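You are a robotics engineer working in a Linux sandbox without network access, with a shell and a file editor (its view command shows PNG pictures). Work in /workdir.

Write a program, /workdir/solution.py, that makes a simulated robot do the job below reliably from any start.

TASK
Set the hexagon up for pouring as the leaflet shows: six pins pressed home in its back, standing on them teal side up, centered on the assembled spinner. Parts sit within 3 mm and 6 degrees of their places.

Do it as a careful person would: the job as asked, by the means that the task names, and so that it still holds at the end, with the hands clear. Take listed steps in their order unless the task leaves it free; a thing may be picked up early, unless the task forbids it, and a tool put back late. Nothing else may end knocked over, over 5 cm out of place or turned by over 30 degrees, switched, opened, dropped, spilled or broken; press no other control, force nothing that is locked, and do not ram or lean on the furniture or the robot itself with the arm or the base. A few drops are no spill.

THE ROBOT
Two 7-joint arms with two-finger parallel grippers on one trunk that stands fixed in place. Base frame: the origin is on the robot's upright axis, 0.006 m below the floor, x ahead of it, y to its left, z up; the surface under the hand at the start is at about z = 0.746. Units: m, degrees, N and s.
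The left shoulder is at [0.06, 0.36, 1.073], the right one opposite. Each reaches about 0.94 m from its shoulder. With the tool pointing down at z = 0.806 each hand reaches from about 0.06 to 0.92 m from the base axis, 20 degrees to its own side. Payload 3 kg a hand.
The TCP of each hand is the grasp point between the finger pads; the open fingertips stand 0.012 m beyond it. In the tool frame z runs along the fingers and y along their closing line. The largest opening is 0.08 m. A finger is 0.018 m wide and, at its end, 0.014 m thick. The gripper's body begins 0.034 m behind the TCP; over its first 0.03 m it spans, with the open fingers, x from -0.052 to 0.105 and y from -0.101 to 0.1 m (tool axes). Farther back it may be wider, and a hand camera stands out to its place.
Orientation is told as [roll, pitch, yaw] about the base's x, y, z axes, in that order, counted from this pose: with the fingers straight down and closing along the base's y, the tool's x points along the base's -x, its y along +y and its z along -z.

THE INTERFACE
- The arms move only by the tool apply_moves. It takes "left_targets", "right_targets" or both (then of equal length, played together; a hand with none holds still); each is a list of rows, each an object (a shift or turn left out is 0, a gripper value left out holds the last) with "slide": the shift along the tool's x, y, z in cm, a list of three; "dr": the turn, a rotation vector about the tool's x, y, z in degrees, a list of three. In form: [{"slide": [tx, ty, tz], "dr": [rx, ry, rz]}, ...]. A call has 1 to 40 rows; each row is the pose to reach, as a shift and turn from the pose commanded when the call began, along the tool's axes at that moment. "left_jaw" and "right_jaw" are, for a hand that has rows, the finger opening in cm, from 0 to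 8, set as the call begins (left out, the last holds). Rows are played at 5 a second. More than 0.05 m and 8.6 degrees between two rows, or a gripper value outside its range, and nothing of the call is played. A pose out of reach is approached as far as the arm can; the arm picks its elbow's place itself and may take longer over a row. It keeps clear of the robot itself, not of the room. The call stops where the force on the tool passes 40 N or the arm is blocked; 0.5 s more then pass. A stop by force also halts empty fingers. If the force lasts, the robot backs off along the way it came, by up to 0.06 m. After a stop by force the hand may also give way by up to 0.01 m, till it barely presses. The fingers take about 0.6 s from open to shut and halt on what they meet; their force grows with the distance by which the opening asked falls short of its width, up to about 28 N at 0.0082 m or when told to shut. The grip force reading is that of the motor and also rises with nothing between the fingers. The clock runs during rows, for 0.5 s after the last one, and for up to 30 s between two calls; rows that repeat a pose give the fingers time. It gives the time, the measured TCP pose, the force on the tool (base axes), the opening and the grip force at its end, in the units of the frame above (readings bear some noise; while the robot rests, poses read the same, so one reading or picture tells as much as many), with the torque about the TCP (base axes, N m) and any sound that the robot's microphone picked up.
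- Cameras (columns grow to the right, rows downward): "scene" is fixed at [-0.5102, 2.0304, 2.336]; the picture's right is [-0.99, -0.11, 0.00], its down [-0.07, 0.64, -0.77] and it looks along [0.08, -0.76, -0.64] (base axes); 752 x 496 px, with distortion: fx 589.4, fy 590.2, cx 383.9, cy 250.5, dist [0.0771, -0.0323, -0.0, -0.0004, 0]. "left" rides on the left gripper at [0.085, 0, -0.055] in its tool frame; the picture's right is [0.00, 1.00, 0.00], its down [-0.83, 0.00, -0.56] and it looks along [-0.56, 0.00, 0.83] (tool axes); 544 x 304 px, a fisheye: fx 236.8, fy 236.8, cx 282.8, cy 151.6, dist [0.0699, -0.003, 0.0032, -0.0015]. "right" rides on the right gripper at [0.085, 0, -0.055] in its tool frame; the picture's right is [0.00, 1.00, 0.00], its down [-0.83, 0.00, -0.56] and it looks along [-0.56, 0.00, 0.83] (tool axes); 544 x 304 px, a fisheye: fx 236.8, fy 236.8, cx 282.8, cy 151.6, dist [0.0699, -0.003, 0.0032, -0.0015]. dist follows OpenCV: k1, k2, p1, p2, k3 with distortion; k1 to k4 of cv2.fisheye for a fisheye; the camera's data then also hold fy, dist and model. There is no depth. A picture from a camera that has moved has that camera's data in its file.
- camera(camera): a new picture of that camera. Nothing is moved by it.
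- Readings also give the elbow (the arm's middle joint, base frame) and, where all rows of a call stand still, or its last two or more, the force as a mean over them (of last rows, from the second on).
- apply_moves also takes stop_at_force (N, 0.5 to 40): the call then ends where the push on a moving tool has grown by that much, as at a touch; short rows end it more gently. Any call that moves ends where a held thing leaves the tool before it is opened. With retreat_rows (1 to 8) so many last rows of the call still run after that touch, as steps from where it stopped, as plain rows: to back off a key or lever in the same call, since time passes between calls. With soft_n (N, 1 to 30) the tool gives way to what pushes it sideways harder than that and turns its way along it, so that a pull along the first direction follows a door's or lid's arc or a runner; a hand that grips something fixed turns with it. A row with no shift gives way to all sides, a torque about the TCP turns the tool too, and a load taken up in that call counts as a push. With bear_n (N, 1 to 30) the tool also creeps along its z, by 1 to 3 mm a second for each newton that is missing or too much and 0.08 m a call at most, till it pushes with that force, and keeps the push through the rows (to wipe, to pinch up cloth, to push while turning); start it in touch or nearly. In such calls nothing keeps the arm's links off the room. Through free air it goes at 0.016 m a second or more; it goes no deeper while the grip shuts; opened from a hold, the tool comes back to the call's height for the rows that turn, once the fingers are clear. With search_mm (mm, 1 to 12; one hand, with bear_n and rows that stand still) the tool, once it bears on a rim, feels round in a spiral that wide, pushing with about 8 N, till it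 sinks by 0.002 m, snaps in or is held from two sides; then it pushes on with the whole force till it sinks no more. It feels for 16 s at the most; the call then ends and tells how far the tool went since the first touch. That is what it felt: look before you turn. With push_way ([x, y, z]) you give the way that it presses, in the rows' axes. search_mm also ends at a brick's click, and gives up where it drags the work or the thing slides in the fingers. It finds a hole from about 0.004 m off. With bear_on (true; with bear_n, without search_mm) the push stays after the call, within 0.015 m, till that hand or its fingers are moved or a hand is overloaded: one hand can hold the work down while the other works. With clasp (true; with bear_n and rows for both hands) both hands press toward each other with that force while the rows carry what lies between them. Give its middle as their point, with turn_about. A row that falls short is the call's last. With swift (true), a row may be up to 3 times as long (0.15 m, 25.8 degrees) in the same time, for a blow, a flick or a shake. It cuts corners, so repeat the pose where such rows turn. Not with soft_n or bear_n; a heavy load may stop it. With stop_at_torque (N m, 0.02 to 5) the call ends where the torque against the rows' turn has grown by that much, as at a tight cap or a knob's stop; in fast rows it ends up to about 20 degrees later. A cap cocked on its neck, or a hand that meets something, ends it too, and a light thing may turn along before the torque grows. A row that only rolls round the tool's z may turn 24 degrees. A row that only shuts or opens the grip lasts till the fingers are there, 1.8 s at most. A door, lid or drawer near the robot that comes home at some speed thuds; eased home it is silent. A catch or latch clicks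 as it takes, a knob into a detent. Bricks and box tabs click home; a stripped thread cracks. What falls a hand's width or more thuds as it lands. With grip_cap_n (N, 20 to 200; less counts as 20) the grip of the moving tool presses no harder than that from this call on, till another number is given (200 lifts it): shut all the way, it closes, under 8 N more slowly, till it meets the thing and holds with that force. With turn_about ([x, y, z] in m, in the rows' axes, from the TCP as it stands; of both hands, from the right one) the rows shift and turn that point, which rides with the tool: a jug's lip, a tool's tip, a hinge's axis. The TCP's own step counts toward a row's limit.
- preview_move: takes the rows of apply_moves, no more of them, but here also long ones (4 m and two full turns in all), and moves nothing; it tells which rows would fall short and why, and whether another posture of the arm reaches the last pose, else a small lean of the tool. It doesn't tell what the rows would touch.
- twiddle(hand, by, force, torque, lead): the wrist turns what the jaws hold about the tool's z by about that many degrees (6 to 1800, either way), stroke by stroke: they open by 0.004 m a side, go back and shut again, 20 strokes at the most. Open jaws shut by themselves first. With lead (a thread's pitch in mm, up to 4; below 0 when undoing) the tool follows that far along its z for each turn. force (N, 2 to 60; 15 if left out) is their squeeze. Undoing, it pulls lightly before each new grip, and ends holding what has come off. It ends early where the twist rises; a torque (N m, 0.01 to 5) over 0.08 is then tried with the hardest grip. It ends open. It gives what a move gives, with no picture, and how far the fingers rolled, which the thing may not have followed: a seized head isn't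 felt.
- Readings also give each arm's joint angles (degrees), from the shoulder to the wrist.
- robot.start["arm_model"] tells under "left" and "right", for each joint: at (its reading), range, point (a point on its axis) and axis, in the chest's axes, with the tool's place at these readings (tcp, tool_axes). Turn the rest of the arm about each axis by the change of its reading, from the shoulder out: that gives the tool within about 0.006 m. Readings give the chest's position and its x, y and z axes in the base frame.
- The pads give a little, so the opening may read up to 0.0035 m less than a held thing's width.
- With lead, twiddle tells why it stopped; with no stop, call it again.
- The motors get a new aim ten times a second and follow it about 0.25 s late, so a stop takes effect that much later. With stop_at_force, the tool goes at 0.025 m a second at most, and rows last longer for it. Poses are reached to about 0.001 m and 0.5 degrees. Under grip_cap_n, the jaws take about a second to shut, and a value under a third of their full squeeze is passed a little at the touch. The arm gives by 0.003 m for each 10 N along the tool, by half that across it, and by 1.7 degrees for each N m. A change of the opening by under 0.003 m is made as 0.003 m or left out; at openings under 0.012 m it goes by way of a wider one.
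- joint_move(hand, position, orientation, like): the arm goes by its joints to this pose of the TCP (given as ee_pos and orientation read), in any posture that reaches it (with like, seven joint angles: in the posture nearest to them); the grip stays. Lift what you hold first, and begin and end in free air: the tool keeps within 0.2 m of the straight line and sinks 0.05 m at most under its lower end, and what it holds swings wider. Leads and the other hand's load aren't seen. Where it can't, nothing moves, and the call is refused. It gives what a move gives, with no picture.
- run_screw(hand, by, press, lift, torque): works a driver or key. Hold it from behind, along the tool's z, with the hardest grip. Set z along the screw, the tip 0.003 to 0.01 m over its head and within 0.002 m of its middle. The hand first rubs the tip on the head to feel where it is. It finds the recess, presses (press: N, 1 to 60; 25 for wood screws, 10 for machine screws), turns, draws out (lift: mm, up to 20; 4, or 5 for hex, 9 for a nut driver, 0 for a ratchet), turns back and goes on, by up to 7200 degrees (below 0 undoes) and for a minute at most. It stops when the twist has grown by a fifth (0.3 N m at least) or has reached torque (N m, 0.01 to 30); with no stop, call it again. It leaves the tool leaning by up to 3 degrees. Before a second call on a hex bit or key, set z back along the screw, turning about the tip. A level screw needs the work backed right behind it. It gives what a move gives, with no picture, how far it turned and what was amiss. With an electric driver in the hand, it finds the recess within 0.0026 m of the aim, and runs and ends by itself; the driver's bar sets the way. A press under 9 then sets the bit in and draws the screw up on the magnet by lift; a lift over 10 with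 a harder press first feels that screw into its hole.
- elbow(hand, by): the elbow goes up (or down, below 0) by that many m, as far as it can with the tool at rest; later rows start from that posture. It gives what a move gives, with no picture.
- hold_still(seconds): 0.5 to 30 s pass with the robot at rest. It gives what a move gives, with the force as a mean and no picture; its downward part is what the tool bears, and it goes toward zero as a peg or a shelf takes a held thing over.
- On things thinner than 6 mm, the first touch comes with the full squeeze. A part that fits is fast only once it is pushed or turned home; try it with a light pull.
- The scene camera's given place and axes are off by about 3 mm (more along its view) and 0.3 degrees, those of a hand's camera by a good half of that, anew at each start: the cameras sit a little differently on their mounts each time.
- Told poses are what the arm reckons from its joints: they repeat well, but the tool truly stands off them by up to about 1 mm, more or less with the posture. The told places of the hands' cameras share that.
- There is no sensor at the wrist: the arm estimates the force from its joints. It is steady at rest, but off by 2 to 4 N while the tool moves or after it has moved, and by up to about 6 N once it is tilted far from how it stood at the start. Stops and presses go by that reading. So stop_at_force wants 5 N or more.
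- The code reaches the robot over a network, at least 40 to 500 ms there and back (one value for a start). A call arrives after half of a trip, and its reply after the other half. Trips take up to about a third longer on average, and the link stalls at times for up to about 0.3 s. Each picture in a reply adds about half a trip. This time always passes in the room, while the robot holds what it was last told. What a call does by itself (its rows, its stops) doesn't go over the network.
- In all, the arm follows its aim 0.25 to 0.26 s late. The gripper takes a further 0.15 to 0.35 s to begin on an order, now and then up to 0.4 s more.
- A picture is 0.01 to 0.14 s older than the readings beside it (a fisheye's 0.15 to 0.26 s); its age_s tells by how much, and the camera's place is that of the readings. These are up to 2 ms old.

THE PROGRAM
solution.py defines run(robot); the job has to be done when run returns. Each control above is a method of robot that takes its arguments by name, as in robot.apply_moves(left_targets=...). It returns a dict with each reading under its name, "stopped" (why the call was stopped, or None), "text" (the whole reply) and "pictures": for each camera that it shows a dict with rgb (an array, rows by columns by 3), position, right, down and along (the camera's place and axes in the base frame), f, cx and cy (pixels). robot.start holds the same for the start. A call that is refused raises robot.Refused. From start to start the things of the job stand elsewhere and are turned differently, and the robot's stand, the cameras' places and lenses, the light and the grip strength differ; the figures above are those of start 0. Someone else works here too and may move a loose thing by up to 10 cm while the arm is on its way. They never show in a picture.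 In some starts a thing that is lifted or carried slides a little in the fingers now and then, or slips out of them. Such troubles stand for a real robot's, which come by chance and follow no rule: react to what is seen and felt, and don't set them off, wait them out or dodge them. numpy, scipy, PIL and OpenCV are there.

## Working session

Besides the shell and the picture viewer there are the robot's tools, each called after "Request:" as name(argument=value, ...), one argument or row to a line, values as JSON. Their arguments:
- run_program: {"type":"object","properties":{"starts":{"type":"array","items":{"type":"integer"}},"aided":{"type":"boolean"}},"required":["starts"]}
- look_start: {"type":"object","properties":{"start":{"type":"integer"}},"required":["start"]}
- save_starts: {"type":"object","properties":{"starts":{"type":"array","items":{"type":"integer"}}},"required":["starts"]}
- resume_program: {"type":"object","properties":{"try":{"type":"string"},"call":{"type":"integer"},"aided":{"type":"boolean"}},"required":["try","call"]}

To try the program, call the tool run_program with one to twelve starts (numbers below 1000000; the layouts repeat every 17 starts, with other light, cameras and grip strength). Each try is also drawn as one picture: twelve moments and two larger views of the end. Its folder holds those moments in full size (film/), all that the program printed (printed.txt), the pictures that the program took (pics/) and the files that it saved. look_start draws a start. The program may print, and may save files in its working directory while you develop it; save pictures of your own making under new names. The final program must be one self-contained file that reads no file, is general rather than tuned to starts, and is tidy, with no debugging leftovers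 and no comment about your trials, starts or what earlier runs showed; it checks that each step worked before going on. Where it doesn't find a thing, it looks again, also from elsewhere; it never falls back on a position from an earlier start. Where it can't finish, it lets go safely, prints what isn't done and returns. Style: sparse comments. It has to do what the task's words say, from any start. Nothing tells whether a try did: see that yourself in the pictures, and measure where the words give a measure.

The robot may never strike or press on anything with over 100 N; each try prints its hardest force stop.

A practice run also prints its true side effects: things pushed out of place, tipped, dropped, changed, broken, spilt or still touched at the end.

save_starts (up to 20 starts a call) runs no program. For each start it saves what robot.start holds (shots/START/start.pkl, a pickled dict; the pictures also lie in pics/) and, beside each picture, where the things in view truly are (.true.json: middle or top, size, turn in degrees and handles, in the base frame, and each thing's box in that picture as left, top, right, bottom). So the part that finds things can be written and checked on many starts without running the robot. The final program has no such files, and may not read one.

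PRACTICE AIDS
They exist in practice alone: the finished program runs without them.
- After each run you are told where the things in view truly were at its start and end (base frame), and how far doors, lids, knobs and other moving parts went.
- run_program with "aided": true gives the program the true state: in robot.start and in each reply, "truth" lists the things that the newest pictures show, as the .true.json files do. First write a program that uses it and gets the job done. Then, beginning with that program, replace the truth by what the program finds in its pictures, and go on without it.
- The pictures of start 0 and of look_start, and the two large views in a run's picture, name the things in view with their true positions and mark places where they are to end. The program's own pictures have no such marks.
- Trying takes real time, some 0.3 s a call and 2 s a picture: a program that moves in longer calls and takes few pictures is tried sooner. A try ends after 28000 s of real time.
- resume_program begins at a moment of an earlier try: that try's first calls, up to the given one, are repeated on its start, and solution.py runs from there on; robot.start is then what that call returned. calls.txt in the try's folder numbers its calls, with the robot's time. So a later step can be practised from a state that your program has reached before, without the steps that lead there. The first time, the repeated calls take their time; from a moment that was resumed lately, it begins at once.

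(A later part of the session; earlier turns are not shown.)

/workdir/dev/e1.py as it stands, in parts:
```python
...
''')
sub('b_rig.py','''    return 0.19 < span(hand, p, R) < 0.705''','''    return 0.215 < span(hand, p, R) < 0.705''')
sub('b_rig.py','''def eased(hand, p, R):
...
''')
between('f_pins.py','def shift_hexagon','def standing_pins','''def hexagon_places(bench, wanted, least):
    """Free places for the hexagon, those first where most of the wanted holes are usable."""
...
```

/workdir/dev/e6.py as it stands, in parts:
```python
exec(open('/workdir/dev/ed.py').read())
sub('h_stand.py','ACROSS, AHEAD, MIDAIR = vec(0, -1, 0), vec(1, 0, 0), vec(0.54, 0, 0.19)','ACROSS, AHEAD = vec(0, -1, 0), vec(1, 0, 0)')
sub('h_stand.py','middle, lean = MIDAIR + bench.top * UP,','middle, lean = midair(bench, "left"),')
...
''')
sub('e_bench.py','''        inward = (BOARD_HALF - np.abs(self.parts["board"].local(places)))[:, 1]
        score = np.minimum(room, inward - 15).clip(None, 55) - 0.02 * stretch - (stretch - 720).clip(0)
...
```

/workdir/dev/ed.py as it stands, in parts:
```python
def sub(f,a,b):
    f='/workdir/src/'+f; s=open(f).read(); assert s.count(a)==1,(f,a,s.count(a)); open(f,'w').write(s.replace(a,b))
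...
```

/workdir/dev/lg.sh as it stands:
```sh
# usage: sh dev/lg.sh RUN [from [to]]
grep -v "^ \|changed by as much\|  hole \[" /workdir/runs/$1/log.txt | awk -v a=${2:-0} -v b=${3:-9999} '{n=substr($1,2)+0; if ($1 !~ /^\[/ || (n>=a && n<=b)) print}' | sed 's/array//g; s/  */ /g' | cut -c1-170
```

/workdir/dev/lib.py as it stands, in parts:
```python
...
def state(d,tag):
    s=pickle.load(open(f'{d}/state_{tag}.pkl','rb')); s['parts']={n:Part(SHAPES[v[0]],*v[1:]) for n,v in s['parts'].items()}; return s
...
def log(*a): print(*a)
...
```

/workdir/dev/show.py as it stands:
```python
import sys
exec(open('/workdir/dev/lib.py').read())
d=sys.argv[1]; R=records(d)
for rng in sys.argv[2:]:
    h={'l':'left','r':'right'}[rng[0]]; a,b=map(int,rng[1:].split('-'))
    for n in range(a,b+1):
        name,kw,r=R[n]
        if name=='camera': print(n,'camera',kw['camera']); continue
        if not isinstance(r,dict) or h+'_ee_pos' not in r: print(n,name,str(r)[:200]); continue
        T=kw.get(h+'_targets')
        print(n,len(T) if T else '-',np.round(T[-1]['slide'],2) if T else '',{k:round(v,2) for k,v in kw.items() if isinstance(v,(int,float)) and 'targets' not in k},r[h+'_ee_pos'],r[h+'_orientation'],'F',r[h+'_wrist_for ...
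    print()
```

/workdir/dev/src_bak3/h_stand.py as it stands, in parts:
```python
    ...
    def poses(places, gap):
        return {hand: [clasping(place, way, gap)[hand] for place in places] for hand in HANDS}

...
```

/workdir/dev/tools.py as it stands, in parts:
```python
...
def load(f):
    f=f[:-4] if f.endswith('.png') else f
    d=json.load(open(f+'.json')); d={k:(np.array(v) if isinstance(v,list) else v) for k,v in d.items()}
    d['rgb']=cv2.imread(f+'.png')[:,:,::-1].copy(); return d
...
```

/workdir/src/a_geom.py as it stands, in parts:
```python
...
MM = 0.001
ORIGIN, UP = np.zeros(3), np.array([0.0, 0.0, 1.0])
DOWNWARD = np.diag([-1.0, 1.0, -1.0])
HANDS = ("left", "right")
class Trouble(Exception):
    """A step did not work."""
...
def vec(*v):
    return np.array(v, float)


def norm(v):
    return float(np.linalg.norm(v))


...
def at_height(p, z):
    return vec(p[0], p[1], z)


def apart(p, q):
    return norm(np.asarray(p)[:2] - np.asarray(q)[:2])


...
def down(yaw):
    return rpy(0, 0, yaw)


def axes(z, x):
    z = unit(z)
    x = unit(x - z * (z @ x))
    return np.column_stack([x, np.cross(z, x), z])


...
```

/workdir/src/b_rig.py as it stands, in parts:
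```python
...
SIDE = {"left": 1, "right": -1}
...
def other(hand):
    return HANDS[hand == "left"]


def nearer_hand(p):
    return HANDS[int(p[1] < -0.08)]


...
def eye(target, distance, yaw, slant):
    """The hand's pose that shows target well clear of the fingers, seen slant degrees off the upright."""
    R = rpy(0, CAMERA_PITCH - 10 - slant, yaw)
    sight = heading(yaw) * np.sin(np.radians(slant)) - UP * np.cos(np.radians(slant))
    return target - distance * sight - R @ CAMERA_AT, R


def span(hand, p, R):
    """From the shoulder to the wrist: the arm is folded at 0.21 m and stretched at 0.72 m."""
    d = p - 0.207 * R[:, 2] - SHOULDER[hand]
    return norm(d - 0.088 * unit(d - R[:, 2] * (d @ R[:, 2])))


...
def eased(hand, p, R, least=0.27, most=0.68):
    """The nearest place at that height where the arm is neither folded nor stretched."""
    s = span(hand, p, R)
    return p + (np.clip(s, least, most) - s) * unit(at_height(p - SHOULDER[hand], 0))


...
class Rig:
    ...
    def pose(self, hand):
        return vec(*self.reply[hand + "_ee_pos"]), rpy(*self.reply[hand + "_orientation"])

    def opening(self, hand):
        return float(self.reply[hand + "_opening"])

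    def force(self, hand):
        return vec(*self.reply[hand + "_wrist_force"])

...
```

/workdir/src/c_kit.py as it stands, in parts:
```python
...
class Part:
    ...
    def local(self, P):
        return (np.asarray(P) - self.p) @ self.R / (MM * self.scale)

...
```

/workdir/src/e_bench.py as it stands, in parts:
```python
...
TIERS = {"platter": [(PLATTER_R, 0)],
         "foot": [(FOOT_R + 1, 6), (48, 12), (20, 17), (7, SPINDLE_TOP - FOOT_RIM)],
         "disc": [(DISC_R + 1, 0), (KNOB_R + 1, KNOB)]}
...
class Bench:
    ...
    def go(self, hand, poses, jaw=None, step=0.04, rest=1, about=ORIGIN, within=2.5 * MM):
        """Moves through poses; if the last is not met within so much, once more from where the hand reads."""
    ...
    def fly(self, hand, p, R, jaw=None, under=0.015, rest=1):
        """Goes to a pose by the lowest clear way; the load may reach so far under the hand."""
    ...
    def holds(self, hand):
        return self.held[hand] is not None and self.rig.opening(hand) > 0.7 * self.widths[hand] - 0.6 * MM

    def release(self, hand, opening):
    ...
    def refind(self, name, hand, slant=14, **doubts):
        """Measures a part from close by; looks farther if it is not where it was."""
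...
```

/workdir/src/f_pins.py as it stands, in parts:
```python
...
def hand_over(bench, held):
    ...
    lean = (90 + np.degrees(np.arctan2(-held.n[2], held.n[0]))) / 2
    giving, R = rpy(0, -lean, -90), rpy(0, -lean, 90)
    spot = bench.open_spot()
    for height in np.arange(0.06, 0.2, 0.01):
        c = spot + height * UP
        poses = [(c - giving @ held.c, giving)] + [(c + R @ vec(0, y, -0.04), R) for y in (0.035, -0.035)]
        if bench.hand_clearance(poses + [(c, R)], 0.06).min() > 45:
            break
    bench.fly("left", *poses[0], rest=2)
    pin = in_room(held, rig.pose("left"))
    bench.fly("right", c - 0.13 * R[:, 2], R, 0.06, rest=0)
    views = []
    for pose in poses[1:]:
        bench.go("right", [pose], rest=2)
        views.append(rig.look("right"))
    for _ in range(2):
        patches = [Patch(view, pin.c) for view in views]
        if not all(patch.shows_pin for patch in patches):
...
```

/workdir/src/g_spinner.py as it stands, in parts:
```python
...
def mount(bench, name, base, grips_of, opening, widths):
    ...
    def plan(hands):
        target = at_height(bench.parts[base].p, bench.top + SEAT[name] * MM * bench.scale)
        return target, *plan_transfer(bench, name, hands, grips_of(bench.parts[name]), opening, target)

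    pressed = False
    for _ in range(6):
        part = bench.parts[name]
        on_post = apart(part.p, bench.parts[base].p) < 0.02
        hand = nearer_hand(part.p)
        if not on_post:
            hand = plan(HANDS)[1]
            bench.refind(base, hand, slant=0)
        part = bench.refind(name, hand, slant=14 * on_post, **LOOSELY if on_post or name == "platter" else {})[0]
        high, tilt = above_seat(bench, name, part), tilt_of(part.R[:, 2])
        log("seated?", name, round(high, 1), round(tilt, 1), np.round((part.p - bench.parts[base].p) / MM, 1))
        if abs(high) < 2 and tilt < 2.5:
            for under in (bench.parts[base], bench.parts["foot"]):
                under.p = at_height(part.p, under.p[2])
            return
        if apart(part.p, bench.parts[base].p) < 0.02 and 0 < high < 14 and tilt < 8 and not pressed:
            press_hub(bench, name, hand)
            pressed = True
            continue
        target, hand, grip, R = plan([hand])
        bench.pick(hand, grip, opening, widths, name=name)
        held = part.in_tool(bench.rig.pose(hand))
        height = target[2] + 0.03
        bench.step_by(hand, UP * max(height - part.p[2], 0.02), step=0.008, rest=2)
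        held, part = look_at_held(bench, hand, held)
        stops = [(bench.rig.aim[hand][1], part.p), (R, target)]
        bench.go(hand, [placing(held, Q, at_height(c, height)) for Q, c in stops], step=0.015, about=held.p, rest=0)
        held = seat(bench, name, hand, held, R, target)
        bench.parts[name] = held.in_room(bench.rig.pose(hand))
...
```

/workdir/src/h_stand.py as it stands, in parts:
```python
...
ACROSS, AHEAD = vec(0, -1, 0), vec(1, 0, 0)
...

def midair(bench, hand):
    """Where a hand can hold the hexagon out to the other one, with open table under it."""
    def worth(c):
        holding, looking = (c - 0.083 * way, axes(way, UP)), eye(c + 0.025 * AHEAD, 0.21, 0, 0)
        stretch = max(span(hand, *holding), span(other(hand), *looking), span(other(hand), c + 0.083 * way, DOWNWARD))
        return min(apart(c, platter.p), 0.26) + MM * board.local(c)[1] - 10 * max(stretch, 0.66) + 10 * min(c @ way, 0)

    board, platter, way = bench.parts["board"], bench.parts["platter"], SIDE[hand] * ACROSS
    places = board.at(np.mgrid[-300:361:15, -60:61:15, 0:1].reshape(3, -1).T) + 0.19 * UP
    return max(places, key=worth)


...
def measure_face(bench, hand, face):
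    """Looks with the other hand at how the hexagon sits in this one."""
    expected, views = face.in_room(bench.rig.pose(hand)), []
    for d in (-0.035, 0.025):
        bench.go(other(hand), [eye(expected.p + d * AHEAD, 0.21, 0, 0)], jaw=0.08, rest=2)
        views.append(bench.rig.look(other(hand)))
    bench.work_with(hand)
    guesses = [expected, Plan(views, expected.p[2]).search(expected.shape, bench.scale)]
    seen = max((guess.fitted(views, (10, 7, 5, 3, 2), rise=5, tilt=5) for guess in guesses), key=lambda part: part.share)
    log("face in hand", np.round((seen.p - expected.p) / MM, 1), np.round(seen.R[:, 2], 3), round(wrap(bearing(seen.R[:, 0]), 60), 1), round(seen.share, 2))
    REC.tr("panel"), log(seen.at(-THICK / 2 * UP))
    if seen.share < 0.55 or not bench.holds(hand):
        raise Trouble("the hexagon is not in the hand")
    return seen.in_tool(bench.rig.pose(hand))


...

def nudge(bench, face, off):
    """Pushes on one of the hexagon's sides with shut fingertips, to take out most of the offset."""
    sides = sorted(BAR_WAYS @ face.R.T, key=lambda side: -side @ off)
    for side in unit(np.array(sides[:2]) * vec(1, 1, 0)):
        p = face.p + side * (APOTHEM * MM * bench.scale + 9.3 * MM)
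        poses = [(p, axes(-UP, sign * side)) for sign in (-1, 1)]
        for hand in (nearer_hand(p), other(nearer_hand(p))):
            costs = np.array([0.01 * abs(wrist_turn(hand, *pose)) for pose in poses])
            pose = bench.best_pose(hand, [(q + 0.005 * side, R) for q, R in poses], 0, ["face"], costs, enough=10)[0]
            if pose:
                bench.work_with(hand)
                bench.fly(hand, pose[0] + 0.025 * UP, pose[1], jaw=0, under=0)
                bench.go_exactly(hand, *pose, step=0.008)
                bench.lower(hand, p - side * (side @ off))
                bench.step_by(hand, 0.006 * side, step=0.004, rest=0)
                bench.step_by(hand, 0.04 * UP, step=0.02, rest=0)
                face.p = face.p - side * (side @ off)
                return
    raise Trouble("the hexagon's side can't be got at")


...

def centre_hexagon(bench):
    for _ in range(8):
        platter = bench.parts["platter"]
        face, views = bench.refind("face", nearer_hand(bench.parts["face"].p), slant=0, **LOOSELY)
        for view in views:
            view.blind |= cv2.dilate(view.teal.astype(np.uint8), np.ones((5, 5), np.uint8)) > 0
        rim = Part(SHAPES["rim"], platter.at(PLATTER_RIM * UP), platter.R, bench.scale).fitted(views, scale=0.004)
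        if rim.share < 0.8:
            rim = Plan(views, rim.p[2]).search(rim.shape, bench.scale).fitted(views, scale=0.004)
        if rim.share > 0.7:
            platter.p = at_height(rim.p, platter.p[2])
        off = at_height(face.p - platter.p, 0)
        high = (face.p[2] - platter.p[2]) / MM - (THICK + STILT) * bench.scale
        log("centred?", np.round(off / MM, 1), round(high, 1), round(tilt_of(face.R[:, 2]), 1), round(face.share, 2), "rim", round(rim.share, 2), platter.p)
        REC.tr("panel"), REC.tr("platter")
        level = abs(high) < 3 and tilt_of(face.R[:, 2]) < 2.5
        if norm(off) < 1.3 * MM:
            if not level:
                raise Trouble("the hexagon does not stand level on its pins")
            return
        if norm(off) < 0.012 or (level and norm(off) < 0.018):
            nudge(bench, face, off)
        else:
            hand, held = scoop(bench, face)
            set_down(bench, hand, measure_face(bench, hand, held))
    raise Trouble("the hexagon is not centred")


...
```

```bash
cd /workdir && for s in 53 58 65 44 52; do echo == $s; grep -B4 -A6 "TROUBLE" runs/039_start$s/log.txt | grep -v "hole \[" | sed 's/array//g; s/  */ /g' | cut -c1-190; done; grep -n "56 N\|passed\|N;" runs/039_start53/log.txt | head
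```

```text
== 53
[46 98s] shift [ 0.6111 -0.2789 0.7725] [ 0.6108 -0.2789 0.7728] 0 5 6 [0, 1, 2, 3, 4, 5]
[48 102s] last look hexagon [0.5 0. 0.8] 0.97
[52 109s] gripped right 0.0157
[53 110s] stopped: stopped in row 6 (right hand): the held thing left the tool; the commanded pose is now the measured one
[53 110s] TROUBLE the right hand was stopped: stopped in row 6 (right hand): the held thing left the tool; the commanded pose is now the measured one
[56 117s] stopped: stopped in row 13 (right hand): the force on the tool passed its limit at 56 N (the readings are from after the stop); the commanded pose is now the m
[62 129s] CHECKPOINT trouble62
[66 136s] refind hexagon [ 5.5 -1.7 -0.2] 0.0 0.98
[66 136s] shift [ 0.6166 -0.2807 0.7723] [ 0.6108 -0.2789 0.7728] 0 4 6 [0, 1, 2, 3, 4, 5]
[68 140s] last look hexagon [0.3 0.3 0.9] 0.96
[72 147s] gripped right 0.015
--
[106 216s] gripped left 0.0003
[113 232s] handover [-1.8 0.5 1.9] [ 0.01 -0.01 1. ] 0.05
[117 239s] gripped right 0.0122
[123 257s] stopped: stopped in row 15 (right hand): the held thing left the tool; the commanded pose is now the measured one
[123 257s] TROUBLE the right hand was stopped: stopped in row 15 (right hand): the held thing left the tool; the commanded pose is now the measured one
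[128 266s] CHECKPOINT trouble128
[132 273s] refind hexagon [ 0. 0. -0.1] 0.0 0.99
[137 284s] examined left [ 0.424 -0.1844 0.7656] (([ 0.4356, -0.1906, 0.7761]), ([-0., -0., -1.]), 0.01)
[142 296s] examined right [ 0.4356 -0.1906 0.7761] (([ 0.4353, -0.1899, 0.7761]), ([-0., -0., -1.]), 0.01)
[147 306s] gripped right 0.0112
[150 313s] hover [-0.5 -0.6 0.5] [-0.03 0.06 1. ] 0.01 hex [-0.6 0.3 0.6] 1.0
--
[292 571s] gripped right 0.0125
[304 596s] examined left [ 0.6151 -0.048 0.7636] (([ 0.6171, -0.0511, 0.7634]), ([0.5954, 0.8035, 0. ]), 0.02)
[309 604s] gripped left 0.0003
[311 607s] stopped: stopped in row 5 (left hand): the held thing left the tool; the commanded pose is now the measured one
[311 607s] TROUBLE the left hand was stopped: stopped in row 5 (left hand): the held thing left the tool; the commanded pose is now the measured one
[315 612s] stopped: stopped in row 4 (left hand): the force on the tool changed by as much as was asked; the commanded pose now lies on the row's line, as far along as th
[320 624s] CHECKPOINT trouble320
[324 631s] refind hexagon [-0. -0.8 -0.5] 0.1 0.97
== 58
[98 203s] push 7.5 -1.0 [-4.2 1.2 13.7] 1
[106 213s] examined right [ 0.5211 -0.2492 0.7545] (([ 0.5179, -0.2504, 0.7527]), ([-0.2418, 0.9703, 0. ]), 0.01)
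[111 224s] gripped right 0.013
[112 226s] stopped: stopped in row 4 (right hand): the held thing left the tool; the commanded pose is now the measured one
[112 226s] TROUBLE the right hand was stopped: stopped in row 4 (right hand): the held thing left the tool; the commanded pose is now the measured one
[116 234s] CHECKPOINT trouble116
[120 242s] refind hexagon [ 1.2 0.8 -0.9] 0.0 0.99
[125 253s] examined left [ 0.6034 -0.1048 0.7525] None
[130 265s] examined right [ 0.4709 -0.3086 0.7545] (([ 0.4789, -0.301 , 0.7658]), ([-0., -0., -1.]), 0.01)
[134 274s] gripped right 0.0127
--
[424 835s] in hand [ -0.9 2.4 -15.9] 6.4 1.0 0.0037
[428 843s] in hand [ -0.2 -0.7 -15.6] 5.7 0.98 0.0029
[431 846s] in hand [ -1.5 -1. -15. ] 7.2 0.96 0.0029
[432 848s] stopped: stopped in row 5 (left hand): the held thing left the tool; the commanded pose is now the measured one
[432 848s] TROUBLE the left hand was stopped: stopped in row 5 (left hand): the held thing left the tool; the commanded pose is now the measured one
[437 858s] CHECKPOINT trouble437
[441 866s] refind disc [0.5 0.8 0.2] 0.8 0.53
[441 866s] hunt disc 0.62 0.53 [ 0.6625 -0.2076 0.7656] 13.7
[448 878s] hunt disc 0.62 0.59 [0.5923 0.0353 0.7786] 28.9
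[454 893s] refind disc [0.6 0.8 3. ] 33.3 0.54
[454 893s] hunt disc 0.64 0.74 [0.5774 0.0343 0.8102] 41.6
== 65
[85 177s] push 10.5 -1.8 [-3.7 -2.5 16.9] 1
[93 188s] examined right [ 0.5481 -0.225 0.7505] (([ 0.5487, -0.2251, 0.7482]), ([ 0.0784, -0.9969, 0. ]), 0.06)
[98 197s] gripped right 0.0143
[100 203s] stopped: stopped in row 21 (right hand): the held thing left the tool; the commanded pose is now the measured one
[100 203s] TROUBLE the right hand was stopped: stopped in row 21 (right hand): the held thing left the tool; the commanded pose is now the measured one
[105 214s] CHECKPOINT trouble105
[109 222s] refind hexagon [ 2.8 -0.1 -0.7] 0.0 0.98
[114 234s] examined left [0.6463 0.0006 0.7485] (([ 0.6322, -0.0305, 0.7482]), ([0.8921, 0.4518, 0. ]), 0.02)
[119 243s] gripped left 0.0
[127 259s] handover [-0.2 1.3 2.5] [-0.01 -0.02 1. ] 0.23
== 44
[469 929s] TRUTH panel [0.639, -0.114, 0.947] -71.0 55 [0.846, 1.048]
[469 929s] [ 0.6399 -0.1138 0.9463]
[473 937s] gripped left 0.0112
[483 963s] text: right hand out of reach, approached as far as the arm can: row 2 (row 2: the arm is stretched; short by 0.006 m and 0.0 degrees)
[483 963s] TROUBLE the right hand was stopped: out of reach
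[485 965s] text: right hand out of reach, approached as far as the arm can: row 1 (row 1: the arm is stretched; short by 0.004 m and 0.0 degrees)
[499 998s] CHECKPOINT trouble499
[505 1004s] teal [17, 173, 265, 203]
[505 1004s] fallen face [0.6908 0.1548 0.8036]
[505 1004s] TRUTH panel [0.689, 0.169, 0.83] -97.0 179 [0.821, 0.839]
[505 1004s] TRUTH platter [0.688, 0.171, 0.808] -81.0 0 [0.803, 0.814]
== 52
[257 508s] short 1.6 [-0.7 1.1 4.5]
[262 514s] push 6.0 -1.4 [-0.2 0. 11.4] 1
[273 536s] examined left [ 0.5392 -0.0616 0.746 ] (([ 0.5369, -0.061 , 0.7438]), ([ 0.1597, -0.9872, 0. ]), 0.01)
[278 545s] gripped left 0.0
[278 545s] TROUBLE the fingers did not get a proper hold
[286 559s] CHECKPOINT trouble286
[291 568s] refind hexagon [-0.6 2.5 -0.5] 0.0 0.97
12:[56 117s]    stopped: stopped in row 13 (right hand): the force on the tool passed its limit at 56 N (the readings are from after the stop); the commanded pose is now the m
```

```bash
cd /workdir && cat > dev/slips.py <<'E'
import sys
exec(open('/workdir/dev/lib.py').read())
def recs(d):
    f=open(d+'/rec.pkl','rb'); out=[]
    while True:
        try: out.append(pickle.load(f))
        except Exception: return out
for d in sorted(glob.glob('/workdir/runs/0[2-9]*')) if len(sys.argv)<2 else sorted(glob.glob(sys.argv[1])):
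    if not os.path.exists(d+'/log.txt'): continue
    L=open(d+'/log.txt').read()
    if 'left the tool' not in L or 'INJECTED' in L or not os.path.exists(d+'/state_survey.pkl'): continue
    R=recs(d); s=state(d,'survey'); B=s['parts']['board']
    for n,(name,kw,r) in enumerate(R):
        if isinstance(r,dict) and 'left the tool' in (r.get('stopped') or ''):
            h='left' if '(left hand)' in r['stopped'] else 'right'
            m=n-1
            while 'left_ee_pos' not in R[m][2]: m-=1
            g=m
            while not (R[g][0]=='apply_moves' and R[g][1].get(h+'_jaw',9)<1.15): g-=1
            p=vec(*r[h+'_ee_pos']); p0=vec(*R[m][2][h+'_ee_pos']); pg=vec(*R[g][2][h+'_ee_pos'])
            old=[vec(*t['centre']) for k in range(n) if isinstance(R[k][2],dict) for t in R[k][2].get('truth',[]) if t['name'].endswith('pin') and 'centre' in t]
            new=None
            for k in range(n+1,min(n+60,len(R))):
                if R[k][0]=='camera':
                    for t in R[k][2].get('truth',[]):
                        if t['name'].endswith('pin') and 'centre' in t and old and min(norm(vec(*t['centre'])-o) for o in old)>0.006 and new is None and t['centre'][2]<s['top']+0.015: new=vec(*t['centre'])
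            print(d[-11:],n,h,'row',r['stopped'].split()[3],'of',len(kw[h+'_targets']),'op',R[m][2][h+'_opening'],'dt %.1f'%(r['time']-R[g][2]['time']),'from',np.round(B.local(p0)),'at',np.round(B.local(p)),'landed',None if new is None else np.round(B.local(new)), 'thud'*sum('thud' in R[k][2]['text'] for k in range(n,n+3)))
E
python3 dev/slips.py
```

```text
028_start39 214 left row 8 of 8 op 0.0499 dt 76.9 from [ 356. -150.   67.] at [376. -99.  51.] landed None 
028_start41 116 left row 5 of 9 op 0.0116 dt 3.0 from [271. -78.  43.] at [184. -76.  68.] landed [228. -75.   8.] 
028_start41 313 right row 5 of 16 op 0.0124 dt 16.3 from [ 64. -75. 108.] at [153. -36.  93.] landed [206. -63.   8.] 
028_start41 438 left row 8 of 10 op 0.0272 dt 2.0 from [ -44. -129.   40.] at [ -45. -130.   90.] landed None 
031_start43 132 left row 9 of 18 op 0.0003 dt 4.4 from [103. -38.  45.] at [102. -42. 116.] landed [140. -36.   7.] thud
031_start43 453 left row 10 of 11 op 0.0024 dt 2.8 from [-261.  -64.   30.] at [-261.  -64.   96.] landed None 
031_start44 439 right row 9 of 19 op 0.0116 dt 19.5 from [199. -44. 109.] at [197. -44.  70.] landed [203. -44.   7.] 
031_start44 528 right row 5 of 15 op 0.0116 dt 19.0 from [  94. -105.   88.] at [  93. -105.   67.] landed None 
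031_start50 481 right row 11 of 11 op 0.0115 dt 2.9 from [353.  76.  29.] at [353.  76. 120.] landed None thud
039_start49 296 left row 9 of 25 op 0.0003 dt 3.8 from [ 289. -168.   45.] at [ 232. -123.  114.] landed [ 642. -291. -765.] thud
039_start53 53 right row 6 of 11 op 0.0157 dt 1.5 from [245.  -2.  19.] at [245.  -2.  70.] landed None 
039_start53 123 right row 15 of 28 op 0.0122 dt 18.3 from [ 16.  15. 104.] at [128.  94. 111.] landed [111.  51.   7.] 
039_start53 311 left row 5 of 15 op 0.0003 dt 2.9 from [-0. 24. 43.] at [-1. 20. 60.] landed [21. 35. 12.] 
039_start58 112 right row 4 of 4 op 0.013 dt 1.8 from [270. -79.  14.] at [270. -79.  43.] landed [274. -78.  13.] 
039_start58 432 left row 5 of 6 op 0.0029 dt 16.4 from [ 25. -70.  91.] at [ 27. -73.  92.] landed None 
039_start65 100 right row 21 of 23 op 0.0142 dt 6.2 from [ 350. -152.   44.] at [157. -15.  70.] landed [164. -30.   8.] 
```

```bash
cd /workdir && python3 dev/show.py runs/039_start53 r50-62 | cut -c1-230; python3 dev/show.py runs/039_start52 l276-282 | cut -c1-230; sh dev/lg.sh 039_start58 415 480
```

```text
50 2 [ 0.05 -0.02 -0.04] {} [0.5396, -0.2645, 0.7915] [-0.2, -0.1, 79.0] F [-0.5, 1.0, -2.0] op 0.0381 0.0  
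51 6 [ 0.  -0.   1.6] {'stop_at_force': 8} [0.5399, -0.2654, 0.7755] [0.3, 0.0, 79.0] F [0.0, 1.8, -0.5] op 0.0381 0.2  
52 5 [0. 0. 0.] {'right_jaw': 1.1} [0.5397, -0.2653, 0.7757] [0.3, 0.0, 79.1] F [-0.1, 1.6, -0.6] op 0.0157 23.6  
53 11 [ 0.    0.02 -1.23] {} [0.5397, -0.2652, 0.8268] [0.2, 0.0, 79.0] F [-1.0, 1.4, -0.4] op 0.0096 0.1 stopped in row 6 (right hand): the held thing left the tool; the commanded pose is now the 
54 -  {} [0.5397, -0.2653, 0.8268] [0.2, 0.0, 79.0] F [-0.8, 1.0, -0.7] op 0.0109 0.0  
55 2 [ 0.01 -0.   -0.  ] {} [0.5397, -0.2652, 0.8269] [0.2, 0.0, 79.0] F [-0.8, 1.0, -0.7] op 0.0109 0.3  
56 13 [-0.03 -0.01  5.09] {'stop_at_force': 6} [0.5395, -0.2651, 0.7833] [0.2, 0.0, 79.0] F [0.5, 1.1, 4.1] op 0.0109 0.0 stopped in row 13 (right hand): the force on the tool passed its limit at 56 N (the readin 
57 2 [0. 0. 0.] {} [0.5395, -0.2651, 0.7831] [0.1, 0.0, 79.0] F [-0.1, 0.9, 6.1] op 0.0109 0.1  
58 4 [0. 0. 0.] {'right_jaw': 2.89} [0.5391, -0.2653, 0.785] [0.2, 0.0, 79.0] F [-0.1, 1.4, 1.3] op 0.0288 0.0  
59 4 [ 0.    0.01 -4.  ] {} [0.5396, -0.2652, 0.8212] [0.2, 0.0, 79.0] F [0.6, 0.0, -1.0] op 0.0291 0.0  
60 4 [-0. -0. -4.] {} [0.5395, -0.2658, 0.8619] [0.2, 0.0, 79.0] F [0.2, 1.0, 0.3] op 0.0291 0.0  
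61 17 [ 31.61   8.15 -18.64] {} [0.4, -0.561, 1.0484] [0.2, -0.1, -0.2] F [0.1, -0.8, -0.2] op 0.0291 0.0  
62 -  {} [0.3999, -0.5598, 1.0499] [0.1, 0.0, 0.0] F [0.3, 0.5, 0.1] op 0.0291 0.2  

276 2 [ 0.02 -0.04  0.  ] {} [0.5374, -0.0611, 0.7669] [-0.1, -0.1, -80.9] F [-2.1, -0.2, 0.1] op 0.0182 0.0  
277 6 [0.  0.  1.6] {'stop_at_force': 8} [0.5372, -0.0609, 0.751] [-0.1, -0.1, -80.9] F [-1.1, -0.4, -0.1] op 0.0182 0.1  
278 5 [0. 0. 0.] {'left_jaw': 0.0} [0.5372, -0.0608, 0.751] [-0.1, -0.1, -80.9] F [-1.1, -0.5, 0.0] op 0.0 23.0  
279 -  {} [0.5372, -0.0608, 0.751] [-0.1, -0.1, -80.9] F [-1.1, -0.5, 0.0] op 0.0 22.8  
280 2 [ 0.01  0.03 -0.02] {} [0.5372, -0.0608, 0.751] [-0.1, -0.1, -80.9] F [-1.1, -0.5, 0.0] op 0.0 23.1  
281 2 [-0.01 -0.03  0.02] {'stop_at_force': 6} [0.5372, -0.0608, 0.751] [-0.1, -0.1, -80.9] F [-1.1, -0.4, 0.0] op 0.0 23.2  
282 2 [ 0.01  0.03 -0.02] {} [0.5372, -0.0608, 0.751] [-0.1, -0.1, -80.9] F [-1.1, -0.4, 0.0] op 0.0 22.7  

[416 821s] refind platter [0.1 0.5 0.6] 0.2 1.0
[416 821s] seated? platter -33.5 0.2 [-24.6 307.7 -28.6]
[418 825s] last look platter [ 0.8 -0.4 0.3] 1.0
[422 832s] gripped left 0.0027
[424 835s] in hand [ -0.9 2.4 -15.9] 6.4 1.0 0.0037
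[428 843s] in hand [ -0.2 -0.7 -15.6] 5.7 0.98 0.0029
[431 846s] in hand [ -1.5 -1. -15. ] 7.2 0.96 0.0029
[432 848s] stopped: stopped in row 5 (left hand): the held thing left the tool; the commanded pose is now the measured one
[432 848s] TROUBLE the left hand was stopped: stopped in row 5 (left hand): the held thing left the tool; the commanded pose is now the measured one
[437 858s] CHECKPOINT trouble437
[441 866s] refind disc [0.5 0.8 0.2] 0.8 0.53
[441 866s] hunt disc 0.62 0.53 [ 0.6625 -0.2076 0.7656] 13.7
[448 878s] hunt disc 0.62 0.59 [0.5923 0.0353 0.7786] 28.9
[454 893s] refind disc [0.6 0.8 3. ] 33.3 0.54
[454 893s] hunt disc 0.64 0.74 [0.5774 0.0343 0.8102] 41.6
[458 904s] refind platter [-0.6 1.3 -1.8] 1.0 0.06
[458 904s] hunt platter 0.71 1.0 [0.6172 0.0335 0.7992] 0.3
[462 912s] refind platter [1.5 2.4 0.1] 0.2 1.0
[462 912s] seated? platter 0.2 0.2 [ 41.2 1.6 -11.3]
[462 912s] CHECKPOINT mount_platter
[467 924s] refind hexagon [-0.1 -0. -0.2] 0.0 0.97
[469 927s] last look hexagon [-0.4 0. 1. ] 0.95
[473 934s] gripped right 0.0127
[478 949s] in hand [-0.2 -0.8 -0.1] 54.9 0.94 0.0127
[478 949s] hanging [-0.2 -2.4 -0.2] [-0. -1. -0.009] [ 0.002 -0.009 1. ]
[478 949s] TRUTH panel [0.582, -0.232, 0.937] -72.0 55 [0.829, 1.045]
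[478 949s] [ 0.582 -0.2324 0.9355]
```

```bash
cd /workdir && python3 dev/show.py runs/039_start57 r440-450 r454-461 | cut -c1-200; python3 dev/show.py runs/039_start62 r433-443 | cut -c1-200;  python3 dev/show.py runs/038_start34 l116-124 | cut -c1-200; grep -h "centred?" runs/0[23]*/log.txt | sed 's/  */ /g' | cut -c1-60 | paste - - | head -60
```

```text
440 -  {} [0.3992, -0.5598, 1.05] [0.2, 0.2, 0.2] F [0.1, -0.7, 0.8] op 0.0799 0.0  
441 -  {} [0.3991, -0.5599, 1.0501] [0.1, 0.1, 0.2] F [-0.7, -1.0, 0.8] op 0.0799 0.1  
442 17 [-29.16  43.67  19.45] {'right_jaw': 0.0} [0.691, -0.1226, 0.8566] [0.2, 0.0, 98.6] F [-1.4, -1.5, 0.1] op 0.0 18.2  
443 6 [0.  0.  2.5] {} [0.6909, -0.1224, 0.8315] [0.2, 0.0, 98.5] F [-1.7, -1.4, 1.7] op 0.0 17.6  
444 2 [ 0.1  -0.06  0.1 ] {} [0.692, -0.1236, 0.8304] [-0.2, -0.4, 99.0] F [-2.0, -1.5, 0.2] op 0.0 17.9  
445 4 [-0.79  0.    0.  ] {'stop_at_force': 8} [0.6903, -0.116, 0.8309] [-0.1, -0.3, 98.9] F [-1.3, -2.7, -1.0] op 0.0 17.5  
446 3 [ 0.6 -0.   0. ] {} [0.6913, -0.122, 0.8309] [-0.1, -0.3, 98.9] F [-0.4, 1.1, -1.0] op 0.0 17.6  
447 4 [ 0.  0. -4.] {} [0.6905, -0.1218, 0.8704] [-0.1, -0.3, 98.9] F [-0.7, -0.6, -1.7] op 0.0 17.7  
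448 19 [ 38.97  35.4  -17.95] {} [0.4004, -0.5619, 1.0481] [0.3, -0.4, 0.2] F [-1.3, 0.3, -3.3] op 0.0 18.1  
449 -  {'left_jaw': 8.0} [0.4003, -0.5621, 1.0481] [0.3, -0.4, 0.3] F [-1.9, -1.5, -2.1] op 0.0 17.4  
450 -  {'left_jaw': 8.0} [0.4004, -0.5619, 1.0481] [0.3, -0.4, 0.3] F [-1.5, -1.4, -2.3] op 0.0 17.9  

454 -  {} [0.4006, -0.5618, 1.048] [0.3, -0.4, 0.3] F [-1.7, -0.7, -1.2] op 0.0 17.5  
455 17 [-29.14  43.76  19.46] {'right_jaw': 0.0} [0.691, -0.1224, 0.8551] [0.0, -0.3, 98.7] F [-1.7, -0.9, 0.7] op 0.0 17.3  
456 6 [0.  0.  2.5] {} [0.6914, -0.1228, 0.8304] [0.0, -0.3, 98.6] F [-1.8, -1.0, 1.0] op 0.0 18.2  
457 4 [-0.71  0.    0.  ] {'stop_at_force': 8} [0.6902, -0.116, 0.8306] [0.0, -0.3, 98.6] F [-2.3, -2.3, -0.7] op 0.0 17.6  
458 3 [ 0.6 -0.   0. ] {} [0.691, -0.1212, 0.831] [0.0, -0.3, 98.6] F [-1.8, 1.0, -0.5] op 0.0 17.7  
459 4 [ 0.  0. -4.] {} [0.6913, -0.1215, 0.8709] [0.0, -0.3, 98.6] F [-2.0, 0.9, -2.4] op 0.0 18.3  
460 19 [ 38.98  35.39 -17.96] {} [0.4001, -0.5616, 1.0482] [0.3, -0.4, 0.0] F [-1.6, 0.6, -0.4] op 0.0 17.1  
461 -  {'left_jaw': 8.0} [0.4004, -0.5615, 1.048] [0.3, -0.3, 0.1] F [-0.8, 0.5, -1.6] op 0.0 17.7  

433 -  {} [0.3999, -0.5597, 1.0501] [0.3, 0.0, 0.0] F [1.8, 0.9, -1.8] op 0.0797 0.0  
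434 -  {} [0.3997, -0.5599, 1.0502] [0.2, 0.0, 0.0] F [1.5, 1.1, -1.9] op 0.0797 0.0  
435 15 [-13.5   38.91  19.27] {'right_jaw': 0.0} [0.5329, -0.1689, 0.8592] [0.1, -0.4, 87.8] F [1.4, 0.4, -0.6] op 0.0 19.1  
436 2 [ 0.19 -0.22  0.19] {'right_jaw': 0.0} [0.5351, -0.1708, 0.8577] [-0.1, 0.0, 87.8] F [1.3, 1.5, 0.3] op 0.0 18.6  
437 6 [0.  0.  2.5] {} [0.5354, -0.1713, 0.8322] [-0.1, 0.0, 87.8] F [0.6, 1.5, -0.2] op 0.0 18.4  
438 2 [-0.04  0.04 -0.01] {} [0.5354, -0.1714, 0.8322] [-0.1, 0.0, 87.8] F [0.5, 1.5, -0.2] op 0.0 18.8  
439 4 [-0.7 -0.   0. ] {'stop_at_force': 8} [0.5352, -0.1643, 0.8324] [-0.1, 0.0, 87.8] F [0.3, -0.5, -1.3] op 0.0 18.5  
440 3 [ 0.6 -0.   0. ] {} [0.5352, -0.1696, 0.8327] [-0.1, 0.0, 87.8] F [0.5, 2.5, -1.7] op 0.0 18.2  
441 4 [ 0.  0. -4.] {} [0.5348, -0.1701, 0.8732] [-0.1, 0.0, 87.8] F [1.1, 2.3, -0.9] op 0.0 18.6  
442 17 [ 39.52  11.91 -17.77] {} [0.3996, -0.5597, 1.0508] [0.2, 0.2, -0.4] F [1.3, 2.1, -2.2] op 0.0 18.3  
443 -  {'left_jaw': 8.0} [0.3997, -0.5597, 1.0513] [0.1, 0.2, -0.3] F [1.5, 1.8, -2.5] op 0.0 18.6  

116 18 [60.57  3.53 18.88] {} [0.3984, 0.5598, 1.0488] [-0.2, -0.3, 0.1] F [0.2, -3.2, 1.2] op 0.08 0.1  
117 -  {'right_jaw': 0.0} [0.3993, 0.5601, 1.0487] [0.0, -0.2, 0.0] F [-0.2, -1.6, 0.1] op 0.08 0.1  
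118 -  {} [0.3994, 0.5599, 1.0487] [0.0, -0.2, 0.0] F [0.0, -1.4, 0.4] op 0.08 0.1  
119 -  {} [0.3995, 0.5599, 1.0486] [0.0, -0.2, 0.0] F [-0.1, -1.4, 0.4] op 0.08 0.0  
120 -  {'stop_at_force': 8} [0.3994, 0.5599, 1.0487] [0.0, -0.2, 0.0] F [0.0, -1.5, 0.3] op 0.08 0.1  
121 -  {} [0.3995, 0.5599, 1.0486] [0.0, -0.2, 0.0] F [0.0, -1.2, 0.4] op 0.08 0.1  
122 -  {} [0.3995, 0.5599, 1.0486] [0.0, -0.2, 0.0] F [0.0, -1.3, 0.4] op 0.08 0.1  
123 -  {} [0.3993, 0.56, 1.0488] [0.0, -0.2, 0.0] F [-0.1, -0.7, -0.9] op 0.08 0.1  
124 18 [-21.81 -54.27   7.66] {'left_jaw': 8.0} [0.6185, 0.0178, 0.9731] [0.0, 23.9, 0.6] F [1.5, 0.1, 1.6] op 0.08 0.1  

[64 1093s] centred? [ 2.5 -1.7 0. ] -1.5 0.4 0.95 rim 0.99 [	[74 1112s] centred? [ 0.3 -1.2 0. ] -1.7 0.3 0.95 rim 1.0 [0
[477 1042s] centred? [0.5 1.5 0. ] 0.9 0.2 0.89 rim 0.99 [0.	[487 1066s] centred? [-0.5 0.4 0. ] 0.7 0.2 0.93 rim 0.99 [0
[388 738s] centred? [ 1. -3.4 0. ] 0.1 0.8 0.82 rim 0.79 [0.	[398 757s] centred? [ 0.7 -0.5 0. ] 0.4 0.5 0.89 rim 0.95 [0
[461 996s] centred? [0.2 0.1 0. ] 0.4 0.5 0.92 rim 0.99 [0.5	[447 951s] centred? [ 2.9 -0.6 0. ] 0.5 0.2 0.85 rim 0.56 [ 
[461 988s] centred? [-1.1 -1. 0. ] 0.1 0.2 0.85 rim 0.6 [ 0.	[471 1011s] centred? [-1.6 -0.4 0. ] -0.0 0.2 0.86 rim 0.75 
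[481 1035s] centred? [-1.2 2.6 0. ] 0.1 0.2 0.9 rim 0.52 [ 0	[491 1055s] centred? [-1. 1.5 0. ] 0.4 0.4 0.85 rim 0.48 [ 0
[501 1076s] centred? [-1. 1.3 0. ] 0.3 0.4 0.85 rim 0.49 [ 0	[511 1097s] centred? [-0.9 0.4 0. ] 0.2 0.4 0.84 rim 0.46 [ 
[563 1108s] centred? [ 0.7 -0.9 0. ] 0.8 1.0 0.75 rim 0.63 [	[49 994s] centred? [ 3.7 -10.1 0. ] -0.4 0.1 0.84 rim 1.0 [0
[62 1028s] centred? [ 3.3 -0.8 0. ] -0.5 0.3 0.93 rim 1.0 [0	[72 1048s] centred? [0.7 0. 0. ] -0.6 0.7 0.91 rim 1.0 [0.56
[46 990s] centred? [-133.2 -102.6 0. ] -26.7 21.5 0.99 rim 0	[71 1050s] centred? [-133.3 -102.8 0. ] -26.7 21.5 0.99 rim 
[95 1105s] centred? [-133.1 -102.6 0. ] -26.7 21.4 0.99 rim 	[120 1169s] centred? [-133.2 -102.5 0. ] -26.7 21.5 0.99 rim
[146 1231s] centred? [-133.2 -102.6 0. ] -26.8 21.5 1.0 rim 	[537 1329s] centred? [ 0.8 -0.1 0. ] 1.3 0.3 0.94 rim 0.97 [
[496 906s] centred? [ 4.5 -0.7 0. ] -0.8 0.6 0.92 rim 0.99 [	[509 940s] centred? [2.2 0.8 0. ] -0.8 0.7 0.91 rim 0.99 [ 0
[519 964s] centred? [ 0.9 -0.1 0. ] -0.8 0.2 0.94 rim 1.0 [ 	[480 1041s] centred? [-0.5 -0.8 0. ] 0.7 0.5 0.89 rim 0.98 [
[450 844s] centred? [ 0.9 -1. 0. ] -0.8 0.3 0.92 rim 0.99 [0	[460 864s] centred? [ 0.4 -0.2 0. ] -0.7 0.5 0.94 rim 0.99 [
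[545 1027s] centred? [-0.2 -1. 0. ] 0.6 0.4 0.92 rim 1.0 [0.	[524 1090s] centred? [ 2.1 -1. 0. ] -0.1 0.3 0.92 rim 1.0 [0
[534 1109s] centred? [ 0.4 -0.7 0. ] -0.2 0.6 0.89 rim 0.99 	[420 871s] centred? [0.9 0. 0. ] -0.5 0.7 0.92 rim 1.0 [0.58
[554 1053s] centred? [ 0. -2.9 0. ] 0.5 0.4 0.95 rim 1.0 [ 0	[564 1071s] centred? [ 0.1 -1.3 0. ] 0.4 0.3 0.9 rim 1.0 [ 0
[574 1088s] centred? [ 0.1 -1. 0. ] 0.4 0.2 0.91 rim 1.0 [ 0	[44 983s] centred? [-158. -29.9 0. ] -26.9 25.2 0.98 rim 0.9
[74 1060s] centred? [-151.3 -31.1 0. ] -26.9 25.0 0.99 rim 1	[99 1120s] centred? [-151.3 -31.1 0. ] -26.9 25.0 0.99 rim 1
[47 984s] centred? [-160.8 -35.9 0. ] -27.1 25.0 0.98 rim 0.	[47 985s] centred? [ -81.4 -228.6 0. ] -52.6 0.4 1.0 rim 0.8
[115 1124s] centred? [ 0.4 -8.6 0. ] 1.2 0.4 0.85 rim 1.0 [0	[127 1155s] centred? [-0.2 -0.6 0. ] 1.2 0.2 0.9 rim 0.99 [0
[526 1057s] centred? [ 0.9 -2.5 0. ] 0.1 0.9 0.94 rim 0.99 [	[536 1078s] centred? [ 0.3 -0.9 0. ] 0.3 0.9 0.96 rim 0.99 [
[456 888s] centred? [ 1.6 -1.1 0. ] 0.1 0.8 0.92 rim 1.0 [0.	[466 906s] centred? [ 0.5 -0.8 0. ] -0.0 0.8 0.96 rim 0.99 [
[605 1154s] centred? [ 1. -2.4 0. ] 0.2 0.4 0.92 rim 1.0 [0.	[615 1172s] centred? [ 0.6 -0.5 0. ] 0.1 0.6 0.92 rim 1.0 [0
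[543 1064s] centred? [ 1. -1.4 0. ] -0.0 0.8 0.91 rim 1.0 [0	[552 1088s] centred? [ 0.8 -0.6 0. ] -0.1 0.2 0.91 rim 1.0 [
[440 970s] centred? [-0.5 -1.7 0. ] 0.5 0.3 0.91 rim 1.0 [0.	[450 995s] centred? [ 0. -1.1 0. ] 0.5 0.1 0.9 rim 1.0 [0.54
[439 1046s] centred? [ 1.6 -2.7 0. ] 0.9 0.5 0.92 rim 1.0 [ 	[453 1088s] centred? [ 1.2 -1.9 0. ] 0.8 0.3 0.92 rim 0.99 [
[464 1126s] centred? [ 1.3 -1.8 0. ] 0.8 0.1 0.93 rim 0.99 [	[476 1164s] centred? [ 1.2 -1.8 0. ] 0.7 0.3 0.94 rim 0.99 [
[487 1201s] centred? [ 1.2 -1.5 0. ] 1.1 0.2 0.89 rim 0.99 [	[499 1240s] centred? [ 1. -1.4 0. ] 0.7 0.1 0.92 rim 0.99 [ 
[512 1280s] centred? [ 0.9 -1.6 0. ] 0.8 0.2 0.9 rim 0.99 [ 	[524 1318s] centred? [ 0.9 -1.4 0. ] 0.8 0.2 0.9 rim 0.99 [ 
[561 1422s] centred? [ 0.9 -1.2 0. ] 1.1 0.4 0.9 rim 0.98 [ 	[573 1460s] centred? [ 0.7 -0.3 0. ] 1.2 0.6 0.93 rim 0.99 [
[509 1021s] centred? [ 1.5 -2.4 0. ] 0.1 0.3 0.89 rim 0.99 [	[519 1042s] centred? [ 1.1 -0.2 0. ] 0.3 0.2 0.92 rim 1.0 [0
[475 1032s] centred? [ 1.8 -1.2 0. ] 0.3 0.3 0.95 rim 0.98 [	[485 1057s] centred? [1.5 0. 0. ] 0.4 0.3 0.92 rim 0.97 [0.7
[495 1085s] centred? [ 1.7 -0.2 0. ] 0.3 0.2 0.93 rim 0.98 [	[504 1112s] centred? [ 1.5 -0.2 0. ] 0.3 0.2 0.94 rim 0.98 [
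[513 1138s] centred? [ 1.3 -0.6 0. ] 0.6 0.2 0.93 rim 0.99 [	[523 1165s] centred? [ 1.3 -0.3 0. ] 0.6 0.0 0.93 rim 0.99 [
[533 1191s] centred? [0.9 0.7 0. ] 0.3 0.4 0.95 rim 0.97 [0.	[432 947s] centred? [-1.2 -2. 0. ] -0.2 0.4 0.92 rim 0.99 [ 
[446 982s] centred? [-1.2 -1.5 0. ] -0.4 0.4 0.94 rim 0.99 [	[458 1015s] centred? [-1.1 -1.5 0. ] -0.3 0.2 0.93 rim 0.98 
[470 1050s] centred? [-1. -1.6 0. ] -0.3 0.0 0.93 rim 0.98 [	[482 1081s] centred? [-1. -1.2 0. ] -0.3 0.4 0.93 rim 0.99 [
[494 1115s] centred? [-0.9 -1.1 0. ] -0.3 0.3 0.93 rim 0.97 	[505 1147s] centred? [-0.9 -1.3 0. ] -0.3 0.1 0.92 rim 0.98 
[517 1181s] centred? [-0.9 -1.3 0. ] -0.4 0.1 0.93 rim 0.98 	[556 1265s] centred? [-0.9 -1. 0. ] 0.3 0.3 0.93 rim 0.99 [ 
[567 1299s] centred? [-0.7 -1. 0. ] 0.5 0.4 0.91 rim 0.98 [ 	[474 999s] centred? [ 0.7 -2.9 0. ] 0.6 0.3 0.91 rim 1.0 [ 0
[487 1036s] centred? [ 0.5 -0.3 0. ] 0.5 0.3 0.9 rim 1.0 [ 0	[452 905s] centred? [ 2.5 -2.4 0. ] 0.5 0.7 0.86 rim 0.99 [0
[462 926s] centred? [2. 0.2 0. ] 0.7 0.6 0.74 rim 0.96 [0.68	[472 948s] centred? [-0.4 0.1 0. ] 0.3 0.8 0.92 rim 0.99 [0.
```

```bash
cd /workdir && cat > /tmp/e.py <<'E'
exec(open('/workdir/dev/ed.py').read())
sub('b_rig.py','''    def force(self, hand):''','''    def squeeze(self, hand):
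        return float(self.reply[hand + "_gripper_force"])

    def force(self, hand):''')
sub('e_bench.py','''        return self.held[hand] is not None and self.rig.opening(hand) > 0.7 * self.widths[hand] - 0.6 * MM
''','''        wide = self.rig.opening(hand) > 0.7 * self.widths[hand] - 0.6 * MM
        return self.held[hand] is not None and wide and self.rig.squeeze(hand) > 6
''')
sub('f_pins.py','''    bench.fly("left", *poses[0], rest=2)
''','''    bench.fly("left", at_height(spot, rig.aim["left"][0][2]), down(-90), under=0.005, rest=0)
    bench.fly("left", *poses[0], under=0.005, rest=2)
''')
sub('g_spinner.py','''        hand = nearer_hand(part.p)
        if not on_post:
            hand = plan(HANDS)[1]
            bench.refind(base, hand, slant=0)
''','''        hand = nearer_hand(part.p) if on_post else plan(HANDS)[1]
''')
sub('g_spinner.py','''        target, hand, grip, R = plan([hand])
''','''        if apart(part.p, bench.parts[base].p) > (TIERS[name][0][0] + 30) * MM:
            bench.refind(base, hand, slant=0)
        target, hand, grip, R = plan([hand])
''')
sub('h_stand.py','''def nudge(bench, face, off):
    """Pushes on one of the hexagon's sides with shut fingertips, to take out most of the offset."""''','''def nudge(bench, face, off, extra):
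    """Pushes on one of the hexagon's sides with shut fingertips, to take out most of the offset; returns that side."""''')
sub('h_stand.py','9.3 * MM)','8.7 * MM)')
sub('h_stand.py','''(q + 0.005 * side, R)''','''(q + 0.0055 * side, R)''')
sub('h_stand.py','''p - side * (side @ off))
                bench.step''','''p - side * (side @ off + extra))
                bench.step''')
sub('h_stand.py','''                face.p = face.p - side * (side @ off)
                return
''','''                face.p = face.p - side * (side @ off)
                return side
''')
sub('h_stand.py','''def centre_hexagon(bench):
    for _ in range(8):
''','''def centre_hexagon(bench):
    side, extra = ORIGIN, 0.0
    for attempt in range(8):
''')
sub('h_stand.py','''        if norm(off) < 1.3 * MM:
            if not level:
                raise Trouble("the hexagon does not stand level on its pins")
''','''        if norm(off) < (1.2 + 0.1 * attempt) * MM:
            if not level or bench.rig.snaps < 6:
                raise Trouble("the hexagon does not stand level on six fast pins")
''')
sub('h_stand.py','''            nudge(bench, face, off)
''','''            extra = np.clip(extra + 0.7 * side @ off, -MM, 2.5 * MM)
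            side = nudge(bench, face, off, extra)
''')
sub('h_stand.py','''def midair(bench, hand):''','''def face_eyes(hand, c):
    p, R = eye(c, 0.21, 55 * SIDE[hand], 0)
    return [(p + d * R[:, 1], R) for d in (-0.03, 0.03)]


def midair(bench, hand):''')
sub('h_stand.py','''        holding, looking = (c - 0.083 * way, axes(way, UP)), eye(c + 0.025 * AHEAD, 0.21, 0, 0)
        stretch = max(span(hand, *holding), span(other(hand), *looking), span(other(hand), c + 0.083 * way, DOWNWARD))
''','''        helping = face_eyes(other(hand), c) + [(c + 0.083 * way, DOWNWARD)]
        stretch = max(span(hand, c - 0.083 * way, axes(way, UP)), *(span(other(hand), *pose) for pose in helping))
''')
sub('h_stand.py','''    for d in (-0.035, 0.025):
        bench.go(other(hand), [eye(expected.p + d * AHEAD, 0.21, 0, 0)], jaw=0.08, rest=2)
''','''    for pose in face_eyes(other(hand), expected.p):
        bench.go(other(hand), [(eased(other(hand), *pose), pose[1])], jaw=0.08, rest=2)
''')
E
python3 /tmp/e.py; cat dev/x12.py; ls runs/031_start47/pics | head -20
```

```text
exec(open('/workdir/dev/lib.py').read())
def records(d):
    return [pickle.load(open(d+'/rec.pkl','rb'))]
for d in sorted(glob.glob('runs/02[68]_*')+glob.glob('runs/031_*')):
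    if os.path.exists(d+'/state_mount_platter.pkl'):
        b=offline(d,'mount_platter'); c=midair(b,'left'); b0=offline(d,'survey'); s=b0.open_spot()
        print(d,b.call,b.parts['platter'].p[:2],c[:2],b.parts['board'].local(c)[:2].round(),round(apart(c,b.parts['platter'].p),2),midair(b,'right')[:2],s[:2],b.parts['board'].local(s)[:2].round())
000_left.json
000_left.png
000_right.json
000_right.png
000_scene.json
000_scene.png
004_left.json
004_left.png
005_right.json
005_right.png
008_left.json
008_left.png
009_right.json
009_right.png
```

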